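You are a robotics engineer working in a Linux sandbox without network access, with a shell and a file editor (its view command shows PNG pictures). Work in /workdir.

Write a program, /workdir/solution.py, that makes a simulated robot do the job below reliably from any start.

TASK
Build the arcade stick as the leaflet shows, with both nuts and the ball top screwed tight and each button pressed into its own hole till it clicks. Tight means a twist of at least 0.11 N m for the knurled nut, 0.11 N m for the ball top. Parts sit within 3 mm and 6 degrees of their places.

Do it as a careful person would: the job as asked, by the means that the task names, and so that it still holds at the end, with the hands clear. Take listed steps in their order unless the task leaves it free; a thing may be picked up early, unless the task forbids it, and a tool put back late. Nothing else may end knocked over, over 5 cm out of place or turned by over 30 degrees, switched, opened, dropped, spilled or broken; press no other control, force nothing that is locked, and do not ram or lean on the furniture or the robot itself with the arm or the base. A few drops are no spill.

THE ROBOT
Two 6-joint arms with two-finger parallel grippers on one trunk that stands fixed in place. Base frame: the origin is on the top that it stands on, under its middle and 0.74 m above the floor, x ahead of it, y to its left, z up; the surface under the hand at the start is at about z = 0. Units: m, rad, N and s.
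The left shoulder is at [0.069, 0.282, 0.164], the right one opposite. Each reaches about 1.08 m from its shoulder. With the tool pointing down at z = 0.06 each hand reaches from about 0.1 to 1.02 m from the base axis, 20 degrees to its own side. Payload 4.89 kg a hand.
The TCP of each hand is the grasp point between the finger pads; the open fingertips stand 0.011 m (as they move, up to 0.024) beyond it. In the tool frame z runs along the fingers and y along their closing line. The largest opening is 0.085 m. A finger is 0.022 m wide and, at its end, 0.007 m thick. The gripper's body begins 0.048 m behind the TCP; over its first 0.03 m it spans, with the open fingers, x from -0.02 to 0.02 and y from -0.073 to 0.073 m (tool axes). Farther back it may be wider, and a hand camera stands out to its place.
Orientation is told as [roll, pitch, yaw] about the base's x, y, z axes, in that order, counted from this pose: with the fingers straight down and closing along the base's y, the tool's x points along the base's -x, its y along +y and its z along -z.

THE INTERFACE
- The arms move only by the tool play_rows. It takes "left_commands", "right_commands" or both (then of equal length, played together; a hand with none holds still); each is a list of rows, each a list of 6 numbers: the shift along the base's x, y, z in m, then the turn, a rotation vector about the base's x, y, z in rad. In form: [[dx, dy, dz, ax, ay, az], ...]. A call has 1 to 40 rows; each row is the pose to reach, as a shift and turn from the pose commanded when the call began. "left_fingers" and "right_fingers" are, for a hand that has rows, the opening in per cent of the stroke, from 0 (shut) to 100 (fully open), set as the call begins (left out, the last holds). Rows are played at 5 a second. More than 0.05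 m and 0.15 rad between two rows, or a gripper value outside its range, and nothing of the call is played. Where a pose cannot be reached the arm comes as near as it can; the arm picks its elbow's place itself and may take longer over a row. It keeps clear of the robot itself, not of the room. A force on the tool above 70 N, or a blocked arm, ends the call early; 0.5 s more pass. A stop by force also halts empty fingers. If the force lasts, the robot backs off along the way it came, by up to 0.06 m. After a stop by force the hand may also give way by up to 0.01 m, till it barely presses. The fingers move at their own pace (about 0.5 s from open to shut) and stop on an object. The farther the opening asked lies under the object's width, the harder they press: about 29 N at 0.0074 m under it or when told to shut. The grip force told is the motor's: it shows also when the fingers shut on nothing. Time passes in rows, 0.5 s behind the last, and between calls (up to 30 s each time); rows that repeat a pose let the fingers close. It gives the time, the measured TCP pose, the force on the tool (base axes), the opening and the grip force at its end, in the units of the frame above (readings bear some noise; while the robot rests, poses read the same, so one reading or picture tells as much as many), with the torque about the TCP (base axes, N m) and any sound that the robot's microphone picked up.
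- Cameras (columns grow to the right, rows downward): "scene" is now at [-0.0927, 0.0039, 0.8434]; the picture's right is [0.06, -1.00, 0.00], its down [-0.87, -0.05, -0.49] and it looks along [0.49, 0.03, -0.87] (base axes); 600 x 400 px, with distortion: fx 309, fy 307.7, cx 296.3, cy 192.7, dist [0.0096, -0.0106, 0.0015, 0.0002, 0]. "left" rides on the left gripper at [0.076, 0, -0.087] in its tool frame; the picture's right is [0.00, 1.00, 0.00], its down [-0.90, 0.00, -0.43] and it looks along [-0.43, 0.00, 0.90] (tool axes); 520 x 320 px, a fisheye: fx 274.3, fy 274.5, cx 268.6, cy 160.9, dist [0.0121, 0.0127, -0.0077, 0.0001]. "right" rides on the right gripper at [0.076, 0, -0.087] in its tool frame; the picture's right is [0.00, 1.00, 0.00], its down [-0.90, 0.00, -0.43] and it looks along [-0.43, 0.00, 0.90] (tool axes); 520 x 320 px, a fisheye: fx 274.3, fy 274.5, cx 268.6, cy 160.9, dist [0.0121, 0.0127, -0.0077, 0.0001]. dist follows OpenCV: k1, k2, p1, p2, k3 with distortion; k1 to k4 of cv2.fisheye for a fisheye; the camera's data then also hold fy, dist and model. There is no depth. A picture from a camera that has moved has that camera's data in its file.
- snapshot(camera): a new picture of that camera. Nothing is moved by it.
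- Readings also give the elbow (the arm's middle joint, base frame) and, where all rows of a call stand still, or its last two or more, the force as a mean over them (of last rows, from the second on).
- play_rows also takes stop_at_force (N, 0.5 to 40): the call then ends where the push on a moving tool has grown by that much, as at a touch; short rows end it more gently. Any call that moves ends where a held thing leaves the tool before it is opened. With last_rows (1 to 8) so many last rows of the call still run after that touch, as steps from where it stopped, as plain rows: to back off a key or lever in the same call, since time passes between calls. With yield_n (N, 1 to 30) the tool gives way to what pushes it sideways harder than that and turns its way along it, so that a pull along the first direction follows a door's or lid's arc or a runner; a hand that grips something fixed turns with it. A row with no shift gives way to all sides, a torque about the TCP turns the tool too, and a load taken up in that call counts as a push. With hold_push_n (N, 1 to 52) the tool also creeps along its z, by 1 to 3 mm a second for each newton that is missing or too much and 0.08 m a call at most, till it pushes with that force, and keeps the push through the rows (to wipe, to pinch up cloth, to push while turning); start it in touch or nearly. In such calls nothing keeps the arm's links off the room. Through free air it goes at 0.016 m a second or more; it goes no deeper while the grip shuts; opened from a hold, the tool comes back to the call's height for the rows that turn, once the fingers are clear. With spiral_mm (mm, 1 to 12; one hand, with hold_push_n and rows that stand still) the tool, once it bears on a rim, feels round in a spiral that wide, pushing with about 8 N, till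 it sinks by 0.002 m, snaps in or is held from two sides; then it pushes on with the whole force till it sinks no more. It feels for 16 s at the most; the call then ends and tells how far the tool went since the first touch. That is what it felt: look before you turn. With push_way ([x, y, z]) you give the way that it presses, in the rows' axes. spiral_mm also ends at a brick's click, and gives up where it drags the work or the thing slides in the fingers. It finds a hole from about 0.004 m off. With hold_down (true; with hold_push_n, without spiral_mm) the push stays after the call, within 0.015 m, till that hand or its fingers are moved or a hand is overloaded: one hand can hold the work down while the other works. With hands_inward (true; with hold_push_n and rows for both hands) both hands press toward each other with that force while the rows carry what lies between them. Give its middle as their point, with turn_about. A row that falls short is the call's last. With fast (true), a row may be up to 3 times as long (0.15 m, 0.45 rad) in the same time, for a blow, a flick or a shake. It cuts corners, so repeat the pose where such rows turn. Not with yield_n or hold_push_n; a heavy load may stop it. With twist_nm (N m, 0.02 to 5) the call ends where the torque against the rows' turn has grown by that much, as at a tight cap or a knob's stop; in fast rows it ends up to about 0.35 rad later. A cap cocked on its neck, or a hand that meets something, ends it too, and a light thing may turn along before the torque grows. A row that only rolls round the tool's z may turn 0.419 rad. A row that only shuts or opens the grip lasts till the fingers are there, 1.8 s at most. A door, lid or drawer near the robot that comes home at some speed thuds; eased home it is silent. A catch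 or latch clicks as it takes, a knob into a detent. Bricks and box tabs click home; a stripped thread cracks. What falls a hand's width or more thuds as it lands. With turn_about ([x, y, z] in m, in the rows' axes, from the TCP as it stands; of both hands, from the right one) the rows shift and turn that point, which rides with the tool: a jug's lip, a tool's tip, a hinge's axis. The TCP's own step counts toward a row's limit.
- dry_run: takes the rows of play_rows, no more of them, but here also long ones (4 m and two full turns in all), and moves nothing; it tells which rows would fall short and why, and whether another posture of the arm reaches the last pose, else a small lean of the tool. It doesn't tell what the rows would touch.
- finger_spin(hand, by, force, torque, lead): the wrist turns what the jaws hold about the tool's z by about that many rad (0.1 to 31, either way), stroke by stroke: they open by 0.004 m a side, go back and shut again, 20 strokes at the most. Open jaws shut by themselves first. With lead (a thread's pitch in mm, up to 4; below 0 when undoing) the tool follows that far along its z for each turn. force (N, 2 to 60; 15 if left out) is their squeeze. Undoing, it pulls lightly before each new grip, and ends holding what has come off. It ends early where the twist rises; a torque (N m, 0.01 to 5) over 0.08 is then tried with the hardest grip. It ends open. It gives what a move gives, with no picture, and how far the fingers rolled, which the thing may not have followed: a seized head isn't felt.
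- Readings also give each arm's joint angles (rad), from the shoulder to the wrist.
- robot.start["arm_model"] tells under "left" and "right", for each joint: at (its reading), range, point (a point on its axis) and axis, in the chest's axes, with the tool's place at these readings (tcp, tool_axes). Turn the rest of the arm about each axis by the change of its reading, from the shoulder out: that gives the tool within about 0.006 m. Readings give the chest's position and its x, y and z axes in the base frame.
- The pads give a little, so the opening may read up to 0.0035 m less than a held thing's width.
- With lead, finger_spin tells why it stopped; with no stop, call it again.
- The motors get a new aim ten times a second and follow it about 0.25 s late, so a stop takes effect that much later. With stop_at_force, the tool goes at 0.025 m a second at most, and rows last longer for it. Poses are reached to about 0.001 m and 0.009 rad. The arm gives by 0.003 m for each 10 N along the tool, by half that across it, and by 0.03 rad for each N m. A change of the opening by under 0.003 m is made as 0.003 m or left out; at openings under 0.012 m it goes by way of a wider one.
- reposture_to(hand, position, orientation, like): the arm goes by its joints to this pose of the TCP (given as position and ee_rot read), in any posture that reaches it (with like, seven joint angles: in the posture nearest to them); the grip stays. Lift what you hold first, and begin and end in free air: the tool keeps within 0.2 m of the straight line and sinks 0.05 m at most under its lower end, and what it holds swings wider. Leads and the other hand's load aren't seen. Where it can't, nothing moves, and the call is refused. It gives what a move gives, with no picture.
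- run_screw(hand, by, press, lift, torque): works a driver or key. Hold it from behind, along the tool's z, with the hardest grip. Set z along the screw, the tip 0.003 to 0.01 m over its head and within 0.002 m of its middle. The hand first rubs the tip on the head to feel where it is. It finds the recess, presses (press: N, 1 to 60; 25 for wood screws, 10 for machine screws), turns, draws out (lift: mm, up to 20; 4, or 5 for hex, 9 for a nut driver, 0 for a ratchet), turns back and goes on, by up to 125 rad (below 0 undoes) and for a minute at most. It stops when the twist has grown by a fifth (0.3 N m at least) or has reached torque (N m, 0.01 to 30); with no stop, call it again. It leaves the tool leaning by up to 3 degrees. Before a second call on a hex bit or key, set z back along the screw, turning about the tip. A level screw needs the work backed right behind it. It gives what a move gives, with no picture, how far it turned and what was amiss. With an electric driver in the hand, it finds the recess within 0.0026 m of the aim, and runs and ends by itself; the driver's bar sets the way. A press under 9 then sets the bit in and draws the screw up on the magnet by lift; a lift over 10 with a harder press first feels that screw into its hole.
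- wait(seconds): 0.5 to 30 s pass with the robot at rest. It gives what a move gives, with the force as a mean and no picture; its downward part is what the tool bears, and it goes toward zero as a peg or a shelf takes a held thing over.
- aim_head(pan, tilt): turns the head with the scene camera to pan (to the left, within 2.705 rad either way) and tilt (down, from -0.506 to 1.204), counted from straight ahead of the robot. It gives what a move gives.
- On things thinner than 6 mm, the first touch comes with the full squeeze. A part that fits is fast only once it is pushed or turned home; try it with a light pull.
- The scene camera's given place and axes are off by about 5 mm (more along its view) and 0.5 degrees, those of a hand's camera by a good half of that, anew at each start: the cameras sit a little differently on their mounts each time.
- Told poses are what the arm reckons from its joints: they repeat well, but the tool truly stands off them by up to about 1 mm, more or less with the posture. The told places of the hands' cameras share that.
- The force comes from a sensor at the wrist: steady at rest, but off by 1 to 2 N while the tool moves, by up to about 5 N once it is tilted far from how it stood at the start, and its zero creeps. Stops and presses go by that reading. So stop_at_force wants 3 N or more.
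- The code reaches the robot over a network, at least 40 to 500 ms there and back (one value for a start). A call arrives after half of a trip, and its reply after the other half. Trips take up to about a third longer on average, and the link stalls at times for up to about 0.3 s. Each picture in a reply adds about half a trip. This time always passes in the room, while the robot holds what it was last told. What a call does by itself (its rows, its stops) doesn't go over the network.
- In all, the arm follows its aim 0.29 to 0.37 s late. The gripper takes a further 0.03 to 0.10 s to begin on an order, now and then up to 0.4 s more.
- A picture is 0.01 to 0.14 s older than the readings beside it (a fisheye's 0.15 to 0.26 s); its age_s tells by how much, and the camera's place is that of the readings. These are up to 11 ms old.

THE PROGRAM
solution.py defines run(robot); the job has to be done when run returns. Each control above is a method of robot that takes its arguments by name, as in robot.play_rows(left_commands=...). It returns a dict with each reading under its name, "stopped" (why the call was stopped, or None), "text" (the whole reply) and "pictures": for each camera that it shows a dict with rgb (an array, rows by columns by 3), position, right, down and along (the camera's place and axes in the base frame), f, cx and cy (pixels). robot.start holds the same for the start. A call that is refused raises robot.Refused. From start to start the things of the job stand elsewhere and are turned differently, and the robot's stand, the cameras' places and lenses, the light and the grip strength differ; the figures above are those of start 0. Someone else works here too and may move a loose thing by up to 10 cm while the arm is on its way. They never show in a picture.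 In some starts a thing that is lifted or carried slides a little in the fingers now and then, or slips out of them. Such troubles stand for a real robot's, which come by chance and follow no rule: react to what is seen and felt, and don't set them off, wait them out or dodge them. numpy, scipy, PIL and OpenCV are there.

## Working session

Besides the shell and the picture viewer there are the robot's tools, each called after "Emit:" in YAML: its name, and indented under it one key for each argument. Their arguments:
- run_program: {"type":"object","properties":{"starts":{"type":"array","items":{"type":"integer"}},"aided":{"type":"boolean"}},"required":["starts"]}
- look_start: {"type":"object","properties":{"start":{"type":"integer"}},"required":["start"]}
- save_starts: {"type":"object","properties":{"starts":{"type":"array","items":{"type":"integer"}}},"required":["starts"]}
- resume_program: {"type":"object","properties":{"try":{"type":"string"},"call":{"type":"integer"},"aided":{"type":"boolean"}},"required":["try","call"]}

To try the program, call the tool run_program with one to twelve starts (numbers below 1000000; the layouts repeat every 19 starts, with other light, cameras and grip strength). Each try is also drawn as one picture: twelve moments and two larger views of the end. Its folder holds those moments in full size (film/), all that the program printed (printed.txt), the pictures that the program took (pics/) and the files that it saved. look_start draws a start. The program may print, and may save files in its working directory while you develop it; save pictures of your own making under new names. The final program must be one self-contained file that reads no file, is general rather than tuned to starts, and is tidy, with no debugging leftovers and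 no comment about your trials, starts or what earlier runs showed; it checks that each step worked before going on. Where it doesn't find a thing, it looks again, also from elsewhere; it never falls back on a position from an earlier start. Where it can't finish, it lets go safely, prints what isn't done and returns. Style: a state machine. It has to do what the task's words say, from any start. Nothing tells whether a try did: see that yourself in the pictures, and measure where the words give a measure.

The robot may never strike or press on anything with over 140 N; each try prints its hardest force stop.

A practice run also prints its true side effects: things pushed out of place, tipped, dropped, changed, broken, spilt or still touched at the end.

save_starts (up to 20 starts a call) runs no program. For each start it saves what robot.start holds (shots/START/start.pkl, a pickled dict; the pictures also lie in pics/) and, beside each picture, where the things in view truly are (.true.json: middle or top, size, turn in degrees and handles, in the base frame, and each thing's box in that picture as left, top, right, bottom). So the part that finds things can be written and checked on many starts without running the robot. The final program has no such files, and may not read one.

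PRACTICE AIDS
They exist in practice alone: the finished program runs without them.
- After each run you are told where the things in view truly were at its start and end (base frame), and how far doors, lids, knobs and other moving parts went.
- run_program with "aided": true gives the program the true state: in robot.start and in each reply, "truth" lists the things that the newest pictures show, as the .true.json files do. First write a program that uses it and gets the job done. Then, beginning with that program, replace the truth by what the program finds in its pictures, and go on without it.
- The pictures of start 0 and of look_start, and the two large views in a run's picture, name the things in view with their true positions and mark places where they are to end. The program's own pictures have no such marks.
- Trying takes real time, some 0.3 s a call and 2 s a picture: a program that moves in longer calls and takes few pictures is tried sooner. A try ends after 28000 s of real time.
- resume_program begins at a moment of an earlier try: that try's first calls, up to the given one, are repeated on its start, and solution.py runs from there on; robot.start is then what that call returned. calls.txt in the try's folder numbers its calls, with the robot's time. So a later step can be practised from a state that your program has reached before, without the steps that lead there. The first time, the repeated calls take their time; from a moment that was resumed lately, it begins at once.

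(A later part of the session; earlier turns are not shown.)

```bash
cd /workdir; wc -l dev/*.py; cat dev/build.sh; cat dev/s1_core.py
```

```text
    37 dev/base.py
    74 dev/calib0.py
    17 dev/devjob.py
    29 dev/e1.py
    44 dev/e2.py
    54 dev/e3.py
    36 dev/e4.py
   297 dev/s1_core.py
   228 dev/s2_parts.py
   208 dev/s3_room.py
   182 dev/s4_arm.py
   158 dev/s5_plan.py
   443 dev/s6_job.py
    62 dev/s9_dev.py
    29 dev/t1.py
    49 dev/vis.py
     7 dev/zoom.py
  1954 total
#!/bin/sh
# build.sh            -> final;  build.sh dev "nospin=True" -> with logging
cd /workdir; cat dev/s1_core.py dev/s2_parts.py dev/s3_room.py dev/s4_arm.py dev/s5_plan.py dev/s6_job.py > solution.py
if [ "$1" = dev ]; then sed "s/^#OPT/OPT.update($2)/" dev/s9_dev.py >> solution.py; fi
python3 -m py_compile solution.py
"""Builds the arcade stick: lever unit, nuts, shaft cover, dust washer, ball top, buttons."""
import itertools
import math
from collections import namedtuple

import cv2
import numpy as np
from scipy.optimize import least_squares
from scipy.spatial.transform import Rotation

MM = 1e-3
UP = np.array([0.0, 0.0, 1.0])
HANDS = ("left", "right")
SIDE = {"left": 1.0, "right": -1.0}

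# The gripper. A hand's attitude is its turn from "fingers down, closing along y".
TOOL_AXES = np.diag([-1.0, 1.0, -1.0])
CAMERA_AT = np.array([-0.076, 0.0, 0.087])
STROKE = 0.085


class Trouble(Exception):
    """A step did not work as planned."""


def turn(vector):
    return Rotation.from_rotvec(vector).as_matrix()


def turn_vector(matrix):
    return Rotation.from_matrix(matrix).as_rotvec()


def yawed(angle):
    return turn([0.0, 0.0, angle])


def wrap(angle, period=2 * math.pi):
    return (angle + period / 2) % period - period / 2


def unit(vector):
    return vector / np.maximum(np.linalg.norm(vector, axis=-1, keepdims=True), 1e-12)


def heading(angle):
    angle = np.asarray(angle, float)
    return np.stack([np.cos(angle), np.sin(angle), np.zeros_like(angle)], -1)


def at_height(point, z):
    return np.array([point[0], point[1], z])


def upright_axes(axis):
    """Axes whose third one is `axis`, by the shortest turn from the base's."""
    pivot = np.cross(UP, axis)
    return turn((unit(pivot) if pivot.any() else np.eye(3)[0]) * angle_between(UP, axis))


def angle_between(first, second):
    return np.arccos(np.clip((first * second).sum(-1), -1.0, 1.0))


def leaning(yaw, tilt):
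    """The attitude whose back leans toward the heading `yaw`, with the camera on its upper side."""
    return yawed(yaw) @ turn([0.0, tilt, 0.0])


def circle(radius, z, count=40):
    return radius * heading(np.arange(count) * 2 * math.pi / count) + z * UP


def tip_depth(opening):
    """How far the fingertips stand beyond the TCP at this opening."""
    return math.sqrt(0.057 ** 2 - (opening / 2 - 0.0055) ** 2) - 0.0325


def finger_points(opening, side):
    """Points on the faces of one finger and its links, from the TCP in the hand's axes."""
    levels = ((0, 11, 7), (6, 11, 13), (14, 11, 13), (24, 11, 13), (36, 11, 15), (42, 14, 36), (56, 19, 38))
    return np.array([(x * half * MM, side * (opening / 2 + y * thickness * MM), rise * MM - tip_depth(opening))
                     for rise, half, thickness in levels for x in (-1, -0.5, 0, 0.5, 1) for y in (0, 0.5, 1)])


def hand_points(opening):
    """Points on the fingers, the gripper's body, the wrist and the camera."""
    body = [(x, y, 0.048) for x in (-0.02, 0.02) for y in np.linspace(-0.073, 0.073, 9)]
    camera = [(x, y, z) for x, z in ((-0.052, 0.075), (-0.076, 0.075), (-0.100, 0.075), (-0.112, 0.11))
              for y in (-0.024, 0, 0.024)]
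    return np.vstack([finger_points(opening, 1), finger_points(opening, -1), body, camera,
                      circle(0.040, 0.08, 12), circle(0.045, 0.12, 12), circle(0.050, 0.17, 12)])


# ---------------------------------------------------------------- cameras

class View:
    """A picture with its camera; `mount` is the measured error of the camera's mounting."""

    def __init__(self, picture, mount=None):
        self.picture = picture
        self.rgb = np.asarray(picture["rgb"], np.float32)
        self.free = np.ones(self.rgb.shape[:2], np.float32)
        axes = np.stack([picture["right"], picture["down"], picture["along"]], 1)
        self.axes = Rotation.from_matrix(axes).as_matrix()
        self.eye = np.array(picture["position"], float)
        if mount is not None:
            self.eye = self.eye + self.axes @ mount[:3]
            self.axes = self.axes @ turn(mount[3:])
        self.focal = np.array([picture["f"], picture.get("fy", picture["f"])])
        self.centre = np.array([picture["cx"], picture["cy"]])
        self.dist = np.array(picture.get("dist", [0.0] * 5))
        self.fisheye = picture.get("model") == "fisheye"

    def _bend(self, square):
        k = self.dist
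        if self.fisheye:
            return 1 + square * (k[0] + square * (k[1] + square * (k[2] + square * k[3])))
        return 1 + square * (k[0] + square * (k[1] + square * k[4]))

    def pixels(self, points):
        local = (np.asarray(points, float) - self.eye) @ self.axes
        radius = np.maximum(np.hypot(local[..., 0], local[..., 1]), 1e-12)
        angle = np.minimum(np.arctan2(radius, local[..., 2]), 1.35 if self.fisheye else 1.05)
        reach = angle if self.fisheye else np.tan(angle)
        scale = reach * self._bend(reach * reach) / radius
        return local[..., :2] * scale[..., None] * self.focal + self.centre

    def rays(self, pixels):
        flat = (np.asarray(pixels, float) - self.centre) / self.focal
        bent = np.maximum(np.linalg.norm(flat, axis=-1), 1e-12)
        reach = bent
        for _ in range(6):
            reach = bent / self._bend(reach * reach)
        angle = reach if self.fisheye else np.arctan(reach)
        local = np.concatenate([flat * (np.sin(angle) / bent)[..., None], np.cos(angle)[..., None]], -1)
        return local @ self.axes.T

    def on_plane(self, pixels, z):
        rays = self.rays(pixels)
        return self.eye + rays * ((z - self.eye[2]) / np.minimum(rays[..., 2], -1e-3))[..., None]

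    def inside(self, pixels, margin=2):
        rows, columns = self.rgb.shape[:2]
        return ((pixels[..., 0] >= margin) & (pixels[..., 0] <= columns - 1 - margin)
                & (pixels[..., 1] >= margin) & (pixels[..., 1] <= rows - 1 - margin))

    def shows(self, pixels):
        """Whether the pixels are in the picture and not on the fingers."""
        return self.inside(pixels) & (sample(self.free, pixels) > 0.99)

    def mask(self, points):
        cv2.fillConvexPoly(self.free, cv2.convexHull(self.pixels(points).round().astype(np.int32)), 0)

    def grey(self):
        return self.rgb.mean(2)

    def plan_view(self, image, middle, half, step):
        """`image` laid onto the level plane through `middle`: rows run along x, columns along y."""
        x = middle[0] + np.arange(-half[0], half[0] + step / 2, step)
        y = middle[1] + np.arange(-half[1], half[1] + step / 2, step)
        points = np.stack(np.broadcast_arrays(x[:, None], y[None, :], middle[2]), -1)
        pixels = self.pixels(points)
        return sample(image, pixels), points, pixels


def sample(image, pixels):
    """The image's values at these pixels, interpolated."""
    grid = pixels.reshape(-1, pixels.shape[-2] if pixels.ndim > 1 else 1, 2).astype(np.float32)
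    values = cv2.remap(image, grid, None, cv2.INTER_LINEAR, borderMode=cv2.BORDER_REPLICATE)
    return values.reshape(pixels.shape[:-1] + image.shape[2:])


# ---------------------------------------------------------------- the case

PANEL_Z = 0.053
CASE_HALF = np.array([0.130, 0.085])
HOLES = {"green": (22, 8), "yellow": (59, 20), "red": (96, 16), "start": (-4, 58),
         "white": (22, -31), "blue": (59, -19), "orange": (96, -23)}
RING = {name: (15.2 if name == "start" else 18.2) * MM for name in HOLES}
WELL = np.array([-62.0, -8.0]) * MM
WELL_HALF = 25.4 * MM
STUD_REACH = 40 * MM
STUD_HEIGHT = 9 * MM


def placed(pose, local, lift=0.0):
    """Points of a level frame (x, y, z, yaw) in the base frame."""
    local = np.asarray(local, float)
    return (pose[:3] + lift * UP + local[..., :1] * heading(pose[3])
            + local[..., 1:2] * heading(pose[3] + math.pi / 2))


def localised(pose, points):
    return (points - pose[:3]) @ yawed(pose[3])[:, :2]


def hole(name):
    return np.array(HOLES[name]) * MM


def panel_outline(filled, with_well):
    """Rows of point, outward normal, middle, reach, roundness and fullness for the panel's dark marks."""
    around = heading(np.arange(48) * math.pi / 24)[:, :2]
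    marks = [(hole(name) + around * RING[name], around, [*hole(name), RING[name], 1, name in filled])
             for name in HOLES if name != "white" or name not in filled]
    along = np.linspace(-0.021, 0.021, 16)[:, None]
    for normal in heading(np.arange(4) * math.pi / 2)[:, :2] if with_well else ():
        points = WELL + normal * WELL_HALF + along * [-normal[1], normal[0]]
        marks.append((points, np.tile(normal, (16, 1)), [*WELL, WELL_HALF, 0, 0]))
    return np.vstack([np.column_stack([points, normals, np.tile(rest, (len(points), 1))])
                      for points, normals, rest in marks])


def panel_edges(view, pose, outline, span):
    """Pixels where the marks' edges are seen, each with its row of the outline."""
    offsets = np.linspace(-span, span, 41)
    pixels = view.pixels(placed(pose, outline[:, None, :2] + offsets[None, :, None] * outline[:, None, 2:4]))
    profile = sample(view.rgb.min(2), pixels)
    facing = ((localised(pose, view.eye) - outline[:, :2]) * outline[:, 2:4]).sum(1) > 0
    seen = view.shows(pixels).all(1) & (facing | (outline[:, 8] == 0))
    bright = profile[:, -6:].mean(1)
    dark = profile[:, 8:12].mean(1) if span < 0.003 else 0.35 * bright
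    below = profile < ((bright + dark) / 2)[:, None]
    last = 40 - np.argmax(below[:, ::-1], 1)
    level = np.percentile(bright[seen], 75) if seen.any() else 0.0
    good = np.flatnonzero(seen & below.any(1) & (last < 35) & (dark < 0.6 * bright) & (bright > 0.65 * level)
                          & (profile[:, -6:].min(1) > 0.85 * bright))
    last = last[good]
    share = ((bright + dark)[good] / 2 - profile[good, last]) / (profile[good, last + 1] - profile[good, last])
    return pixels[good, last] * (1 - share[:, None]) + pixels[good, last + 1] * share[:, None], outline[good]


def panel_misses(view, pose, pixels, outline):
    """How far (mm) the seen edges lie from the marks."""
    off = localised(pose, view.on_plane(pixels, pose[2])) - outline[:, 4:6]
    reach = np.where(outline[:, 7] > 0, np.linalg.norm(off, axis=1), (off * outline[:, 2:4]).sum(1))
    return (reach - outline[:, 6]) / MM


def fit_panel(view, pose, outline, free_height=False):
    """Refines the case's pose in one view; also gives the edge points that agree with it."""
    free = np.eye(4)[[0, 1, 2, 3] if free_height else [0, 1, 3]]
    for span in (0.007, 0.005, 0.0025, 0.0025):
        edges = panel_edges(view, pose, outline, span)
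        result = least_squares(lambda x: np.r_[panel_misses(view, pose + x @ free, *edges), 10 * x],
                               np.zeros(len(free)), loss="cauchy", f_scale=span * 120, x_scale=MM)
        pose = pose + result.x @ free
    good = np.abs(result.fun[:-len(free)]) < (0.8 if free_height else 0.45)
    return pose, (edges[0][good], edges[1][good])


def fit_mount(pictures, edges, pose):
    """The case's pose and the camera's mounting error that suit all views, and the typical miss (mm)."""
    def shifted(x):
        return np.array([pose[0] + x[0], pose[1] + x[1], PANEL_Z, pose[3] + x[2]])

    def misses(x):
        return np.concatenate([panel_misses(View(picture, x[3:]), shifted(x), *edge)
                               for picture, edge in zip(pictures, edges)] + [20 * x])

    result = least_squares(misses, np.zeros(9), loss="soft_l1", f_scale=0.3, x_scale=MM)
    return shifted(result.x), result.x[3:], float(np.median(np.abs(result.fun)))


def search_panel(view, filled, with_well, middle, half):
    """The case's rough pose, by matching the pattern of its holes in a plan view."""
    step = 2.5 * MM
    flat, points, _ = view.plan_view(view.rgb.min(2), at_height(middle, PANEL_Z), half, step)
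    flat = np.log(flat + 25.0)
    grid = np.arange(-56, 57) * step
    grid = np.stack(np.broadcast_arrays(grid[:, None], grid[None, :], 0.0), -1)
    best = (-1.0, None)
    for yaw in np.radians(np.arange(0, 360, 3)):
        local = grid @ yawed(yaw)[:, :2]
        used = (np.abs(local[..., 0]) < 0.122) & (local[..., 1] > -0.055) & (local[..., 1] < 0.079)
        dark = np.zeros_like(used)
        for name in HOLES:
            distance = np.linalg.norm(local - hole(name), axis=-1)
            if name != "white" or name not in filled:
                dark |= distance < RING[name]
            else:
                used &= distance > RING[name] + 0.003
        if with_well:
            dark |= np.abs(local - WELL).max(-1) < WELL_HALF
        else:
            used &= (np.abs(local - WELL) > [0.035, 0.055]).any(-1)
        weight = used.astype(np.float32)
        pattern = (weight * (dark[used].mean() - dark)).astype(np.float32)
        total, power, match = (cv2.matchTemplate(image, kernel, cv2.TM_CCORR) for image, kernel in
                               ((flat, weight), (flat * flat, weight), (flat, pattern)))
        spread = np.maximum(power - total ** 2 / weight.sum(), 0.02 * weight.sum())
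        score = match / np.sqrt(spread * (pattern ** 2).sum())
        row, column = np.unravel_index(score.argmax(), score.shape)
        if score[row, column] > best[0]:
            best = (score[row, column], np.r_[points[row + 56, column + 56], wrap(yaw)])
    return best
```

```bash
cd /workdir; cat dev/s2_parts.py
```

```text
# ---------------------------------------------------------------- parts and how they look

Sighting = namedtuple("Sighting", "kind middle axes score")

# Per colour: the mix of red, green and blue in which its edges are sought, and its hues (degrees).
COLOURS = {"red": ((1, -0.5, -0.5), (-14, 9)), "orange": ((1, -0.2, -0.8), (11, 32)),
           "yellow": ((0.5, 0.5, -1), (36, 64)), "brass": ((0.6, 0.4, -1), (28, 64)),
           "green": ((-0.7, 1, -0.3), (105, 158)), "teal": ((-1, 0.5, 0.5), (163, 198)),
           "blue": ((-0.6, -0.4, 1), (208, 245)), "white": ((0.2, 0.2, 0.6), None),
           "black": ((-0.33, -0.33, -0.33), None), "grey": ((0.33, 0.33, 0.33), None)}


def tint(rgb, colour):
    """How much each pixel is of this colour: 0 to 1 for a hue, a logarithm for black and white."""
    mix, hues = COLOURS[colour]
    if hues is None:
        return np.sign(mix[0]) * np.log(rgb @ np.abs(mix) + 15)
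    hue, saturation, value = cv2.split(cv2.cvtColor(rgb, cv2.COLOR_RGB2HSV))
    within = (hues[1] - hues[0]) / 2 - np.abs(wrap(hue - sum(hues) / 2, 360))
    return np.clip(within / 4 + 0.5, 0, 1) * np.clip((saturation * value / (value + 12) - 0.28) / 0.15, 0, 1)


def loop_outline(view, points, order, keep=True, count=48):
    """Evenly spread points of a closed line, with their outward normals in the picture."""
    pixels, following = view.pixels(points), np.roll(order, -1)
    sides = pixels[following] - pixels[order]
    lengths = np.linalg.norm(sides, axis=1) * keep + 1e-9
    marks = (np.arange(count) + 0.5) / count * lengths.sum()
    side = np.searchsorted(lengths.cumsum(), marks)
    share = ((lengths.cumsum()[side] - marks) / lengths[side])[:, None]
    normals = unit(sides[side, ::-1] * [1, -1])
    normals *= np.sign(((pixels[order[side]] - pixels.mean(0)) * normals).sum())
    return points[order[side]] * share + points[following[side]] * (1 - share), normals


def rectangle(half_x, half_y, z):
    """Points along a rectangle, and for each whether the side that begins there is clear of the corners."""
    corners = np.array([[half_x, half_y, z], [-half_x, half_y, z], [-half_x, -half_y, z], [half_x, -half_y, z]])
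    points = np.vstack([np.linspace(a + 0.006 * unit(b - a), b - 0.006 * unit(b - a), 16)
                        for a, b in zip(corners, np.roll(corners, -1, 0))])
    return points, np.arange(64) % 16 < 15


class Round:
    """A kind of round part, in mm: its cylinders (radius, from, to) over its foot, its width between
    the pads, the level at which they hold it and how far the fingertips reach past that."""

    span = 0.014

    def __init__(self, name, colour, steps, width, level, reach):
        steps = np.array(steps) * MM
        self.name, self.colour, self.ends_differ = name, colour, len(steps) > 1
        self.radius, self.foot = steps[:, 0].max(), steps[:, 2].max() / 2
        self.width, self.level, self.reach = width * MM, level * MM - self.foot, reach * MM
        self.points = np.vstack([circle(step[0], z - self.foot) for step in steps for z in step[1:]])
        self.steps = np.arange(len(self.points)) // 80
        self.blocks = [self.points]

    def rest(self, axis):
        """How high the middle lies over the floor."""
        return self.foot if abs(axis[2]) > 0.7 else self.radius

    def outline(self, view, middle, axes):
        points = middle + self.points @ axes.T
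        order = cv2.convexHull(view.pixels(points).astype(np.float32), returnPoints=False)[:, 0]
        points, normals = loop_outline(view, points, order, self.steps[order] == self.steps[np.roll(order, -1)])
        return points, normals, np.ones(len(points))


class Ball(Round):
    """The ball top; it stands on a small flat around its threaded hole."""

    def __init__(self):
        super().__init__("ball top", "red", [(17.3, 0, 30.4)], 34.2, 15.2, 10)
        self.points = np.vstack([circle(self.radius * math.cos(a), self.radius * math.sin(a))
                                 for a in np.linspace(-1.5, 1.5, 21)])
        self.steps, self.blocks, self.ends_differ = np.zeros(len(self.points)), [self.points], True

    def rest(self, axis):
        return self.foot if axis[2] > 0.9 else 17 * MM


class Lever:
    """The lever unit; its middle is that of its plate's top, and the plate's holes lie along its y."""

    name, colour, half = "lever unit", "grey", np.array([0.028, 0.050])
    span, radius, foot, tip, width, level, reach = 0.045, 0.030, 0.032, 0.0415, 0.009, 0.015, 0.012
    points = np.vstack([rectangle(*half, 0.0)[0], rectangle(0.022, 0.022, -foot)[0]])
    blocks = [points, circle(0.0045, tip)]

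    def rest(self, axis):
        return self.foot

    def outline(self, view, middle, axes):
        points, keep = rectangle(*self.half, 0.0)
        loops = [loop_outline(view, middle + points @ axes.T, np.arange(64), keep)]
        for reach in (-STUD_REACH, STUD_REACH):
            points = middle + (circle(3 * MM, 0.0) + [0.0, reach, 0.0]) @ axes.T
            loops.append(loop_outline(view, points, np.arange(40), count=12))
        return (*(np.vstack(part) for part in zip(*loops)), np.r_[np.zeros(48), -np.ones(24)])


class Tray:
    """The tray, seen by the inner edge of its dark rim; its long side lies along its y."""

    colour, half, floor, rim, rim_width = "grey", np.array([0.150, 0.360]), 0.0052, 0.0115, 0.0045
    pedestal = np.array([0.010, 0.300, 0.017])
    pegs = ((0.010, 0.300, 0.011, 0.017), (0.010, 0.300, 0.006, 0.022),
            (-0.070, 0.305, 0.004, 0.018), (0.094, 0.300, 0.007, 0.018))

    def outline(self, view, middle, axes):
        inner = self.half - self.rim_width
        points, keep = rectangle(*inner, self.floor)
        eye = (view.eye - middle) @ axes
        points[((np.abs(points[:, :2]) >= inner) & (eye[:2] / points[:, :2] > 1)).any(1), 2] = self.rim
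        points, normals = loop_outline(view, middle + points @ axes.T, np.arange(64), keep, 160)
        return points, normals, np.ones(160)


TRAY, LEVER, BALL = Tray(), Lever(), Ball()
NUT = Round("knurled nut", "brass", [(4.7, 0, 5), (7.5, 5, 12.3)], 16, 8.5, 5.5)
COVER = Round("shaft cover", "black", [(6.1, 0, 30.4)], 13, 22, 5)
WASHER = Round("dust washer", "black", [(18.8, 0, 2)], 36.7, 1, 4.5)
BUTTONS = {name: Round(f"{name} button", name, [(13.5, 0, 20.3), (16.6, 20.3, 22.2), (12.4, 22.2, 26)], 33.3, 21, 4)
           for name in HOLES if name != "start"}
BUTTONS["start"] = Round("start button", "black", [(10.8, 0, 20.2), (13.5, 20.2, 22.2), (9.5, 22.2, 26)], 27.3, 21, 4)


def freedom(shift, twist=(0, 0, 0), axes=np.eye(3)):
    """The moves that a fit may make: rows of shift (mm) and twist (degrees) along the given axes."""
    moves = np.kron(np.eye(2), axes.T) * np.r_[np.array(shift) * MM, np.radians(twist)][:, None]
    return moves[moves.any(1)]


def find_edges(view, colour, pixels, normals, signs, span):
    """How far along each normal the edge lies and how clear it is. Sign 0 takes an edge of either sense."""
    offsets = np.arange(-span - 3.5, span + 3.6, 0.5)
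    along = normals[:, ::-1] * [0.6, -0.6]
    lines = pixels[:, None] + offsets[None, :, None] * normals[:, None]
    rgb = sum(sample(view.rgb, lines + k * along[:, None]) for k in (-1, 0, 1)) / 3
    profile = rgb @ np.array(COLOURS[colour][0])
    fall = profile[:, :-4] - profile[:, 4:]
    fall = np.where(signs[:, None] == 0, 2.5 * np.abs(fall), signs[:, None] * fall)
    best = 5 + np.argmax(fall[:, 5:-5] * (1 - 0.4 * (offsets[7:-7] / span) ** 2), 1)
    rows = np.arange(len(best))
    inner, before, peak, after, outer = (fall[rows, best + k] for k in (-5, -1, 0, 1, 5))
    fine = np.clip(0.25 * (before - after) / np.minimum(before - 2 * peak + after, -1e-6), -0.5, 0.5)
    contrast = (peak - np.maximum(inner + outer, 0) / 2) / (rgb[rows, best + 2].max(1) + 20)
    return offsets[best + 2] + fine, np.clip((contrast - 0.04) / 0.10, 0, 1)


def fit(kind, views, middle, axes, moves, spans=(5, 3, 2, 2)):
    """Moves a part's outline onto the edges in the views. The score is the share of it that agrees."""
    total = np.zeros(len(moves))
    for span in spans:
        slopes, misses, weights, shown = [], [], [], []
        for view in views:
            points, normals, signs = kind.outline(view, middle, axes)
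            pixels = view.pixels(points)
            miss, clear = find_edges(view, kind.colour, pixels, normals, signs, span)
            slope = ((view.pixels(points[:, None] + 1e-5 * np.eye(3)) - pixels[:, None]) * normals[:, None]).sum(2) / 1e-5
            slopes.append(np.hstack([slope, np.cross(points - middle, slope)]) @ moves.T)
            shown.append(view.shows(pixels))
            misses.append(miss)
            weights.append(clear * shown[-1])
        slopes, misses, weights, shown = (np.concatenate(part) for part in (slopes, misses, weights, shown))
        step = np.zeros(len(moves))
        for _ in range(5):
            pull = slopes.T * weights / (1 + ((misses - slopes @ step) / (0.3 * span)) ** 2)
            step = np.linalg.solve(pull @ slopes + np.eye(len(moves)), pull @ misses - total)
        total += step
        middle, axes = middle + (step @ moves)[:3], turn((step @ moves)[3:]) @ axes
    agreeing = weights * np.exp(-((misses - slopes @ step) / 0.9) ** 2)
    return Sighting(kind, middle, axes, agreeing.sum() / max(shown.sum(), 0.7 * len(shown)))


def blobs(image, sigma):
    """The strength of round bright spots of about this size (pixels); ridges and edges give none."""
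    smooth = cv2.GaussianBlur(image.astype(np.float32), (0, 0), sigma)
    xx, yy, xy = (cv2.Sobel(smooth, cv2.CV_32F, *order) / 4 for order in ((2, 0), (0, 2), (1, 1)))
    return -sigma ** 2 * ((xx + yy) / 2 + np.hypot((xx - yy) / 2, xy))


def peaks(image, reach, least, count):
    """Rows and columns of the highest local maxima."""
    rows, columns = np.nonzero((image > least) & (image >= cv2.dilate(image, np.ones((2 * reach + 1,) * 2))))
    best = np.argsort(-image[rows, columns])[:count]
    return list(zip(rows[best], columns[best]))


def search_tray(view):
    """The tray's pose in a far view, by the dark line of its rim."""
    step = 3 * MM
    flat, points, _ = view.plan_view(view.grey(), [0.4, 0.0, TRAY.rim], (0.45, 0.7), step)
    lines = np.minimum(cv2.morphologyEx(np.log(flat + 15), cv2.MORPH_BLACKHAT, np.ones((7, 7))), 0.5)
    best = (-1.0, None, None)
    for yaw in np.radians(np.arange(-15, 15.1, 1.0)):
        corners = (TRAY.half - TRAY.rim_width / 2) * [[1, 1], [-1, 1], [-1, -1], [1, -1]] @ yawed(yaw)[:2, :2].T
        pattern = np.zeros((171, 281), np.float32)
        cv2.polylines(pattern, [(corners[:, ::-1] / step + [140, 85]).round().astype(np.int32)], True, 1.0)
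        score = cv2.matchTemplate(cv2.blur(lines, (2, 2), anchor=(0, 0)), pattern / pattern.sum(), cv2.TM_CCORR)
        row, column = np.unravel_index(score.argmax(), score.shape)
        if score[row, column] > best[0]:
            best = (score[row, column], at_height(points[row + 85, column + 140], 0.0), yawed(yaw))
    return fit(TRAY, [view], best[1], best[2], freedom((5, 5, 0), (0, 0, 2)), (2, 2))


def ball_hole(view, middle):
    """The direction from the ball's middle to its threaded hole, if this view shows it, and how clearly."""
    toward = unit(view.eye - middle)
    grid = np.arange(-40, 41) * math.radians(2.0)
    turns = np.stack(np.broadcast_arrays(grid[:, None], grid[None, :], 0.0), -1).reshape(-1, 3)
    frames = upright_axes(toward) @ turn(turns[np.linalg.norm(turns, axis=1) < 1.2])

    def redness(radius):
        ring = unit(circle(radius, 17 * MM, 12))
        pixels = view.pixels(middle + 17 * MM * np.einsum("kij,nj->kni", frames, ring))
        rgb = sample(view.rgb, pixels)
        return np.log(rgb[..., 0] + 8), tint(rgb, "red") * view.shows(pixels)

    around, red = redness(5 * MM)
    inner = np.hstack([redness(1 * MM)[0], redness(2.2 * MM)[0]])
    depth = (np.percentile(around, 25, axis=1) - inner.mean(1)) * (red.mean(1) > 0.6)
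    best = depth > depth.max() - 0.1 * abs(depth.max()) - 1e-9
    best &= angle_between(frames[:, :, 2], frames[depth.argmax(), :, 2]) < 0.2
    return unit(frames[best, :, 2].mean(0)), float(depth.max())
```

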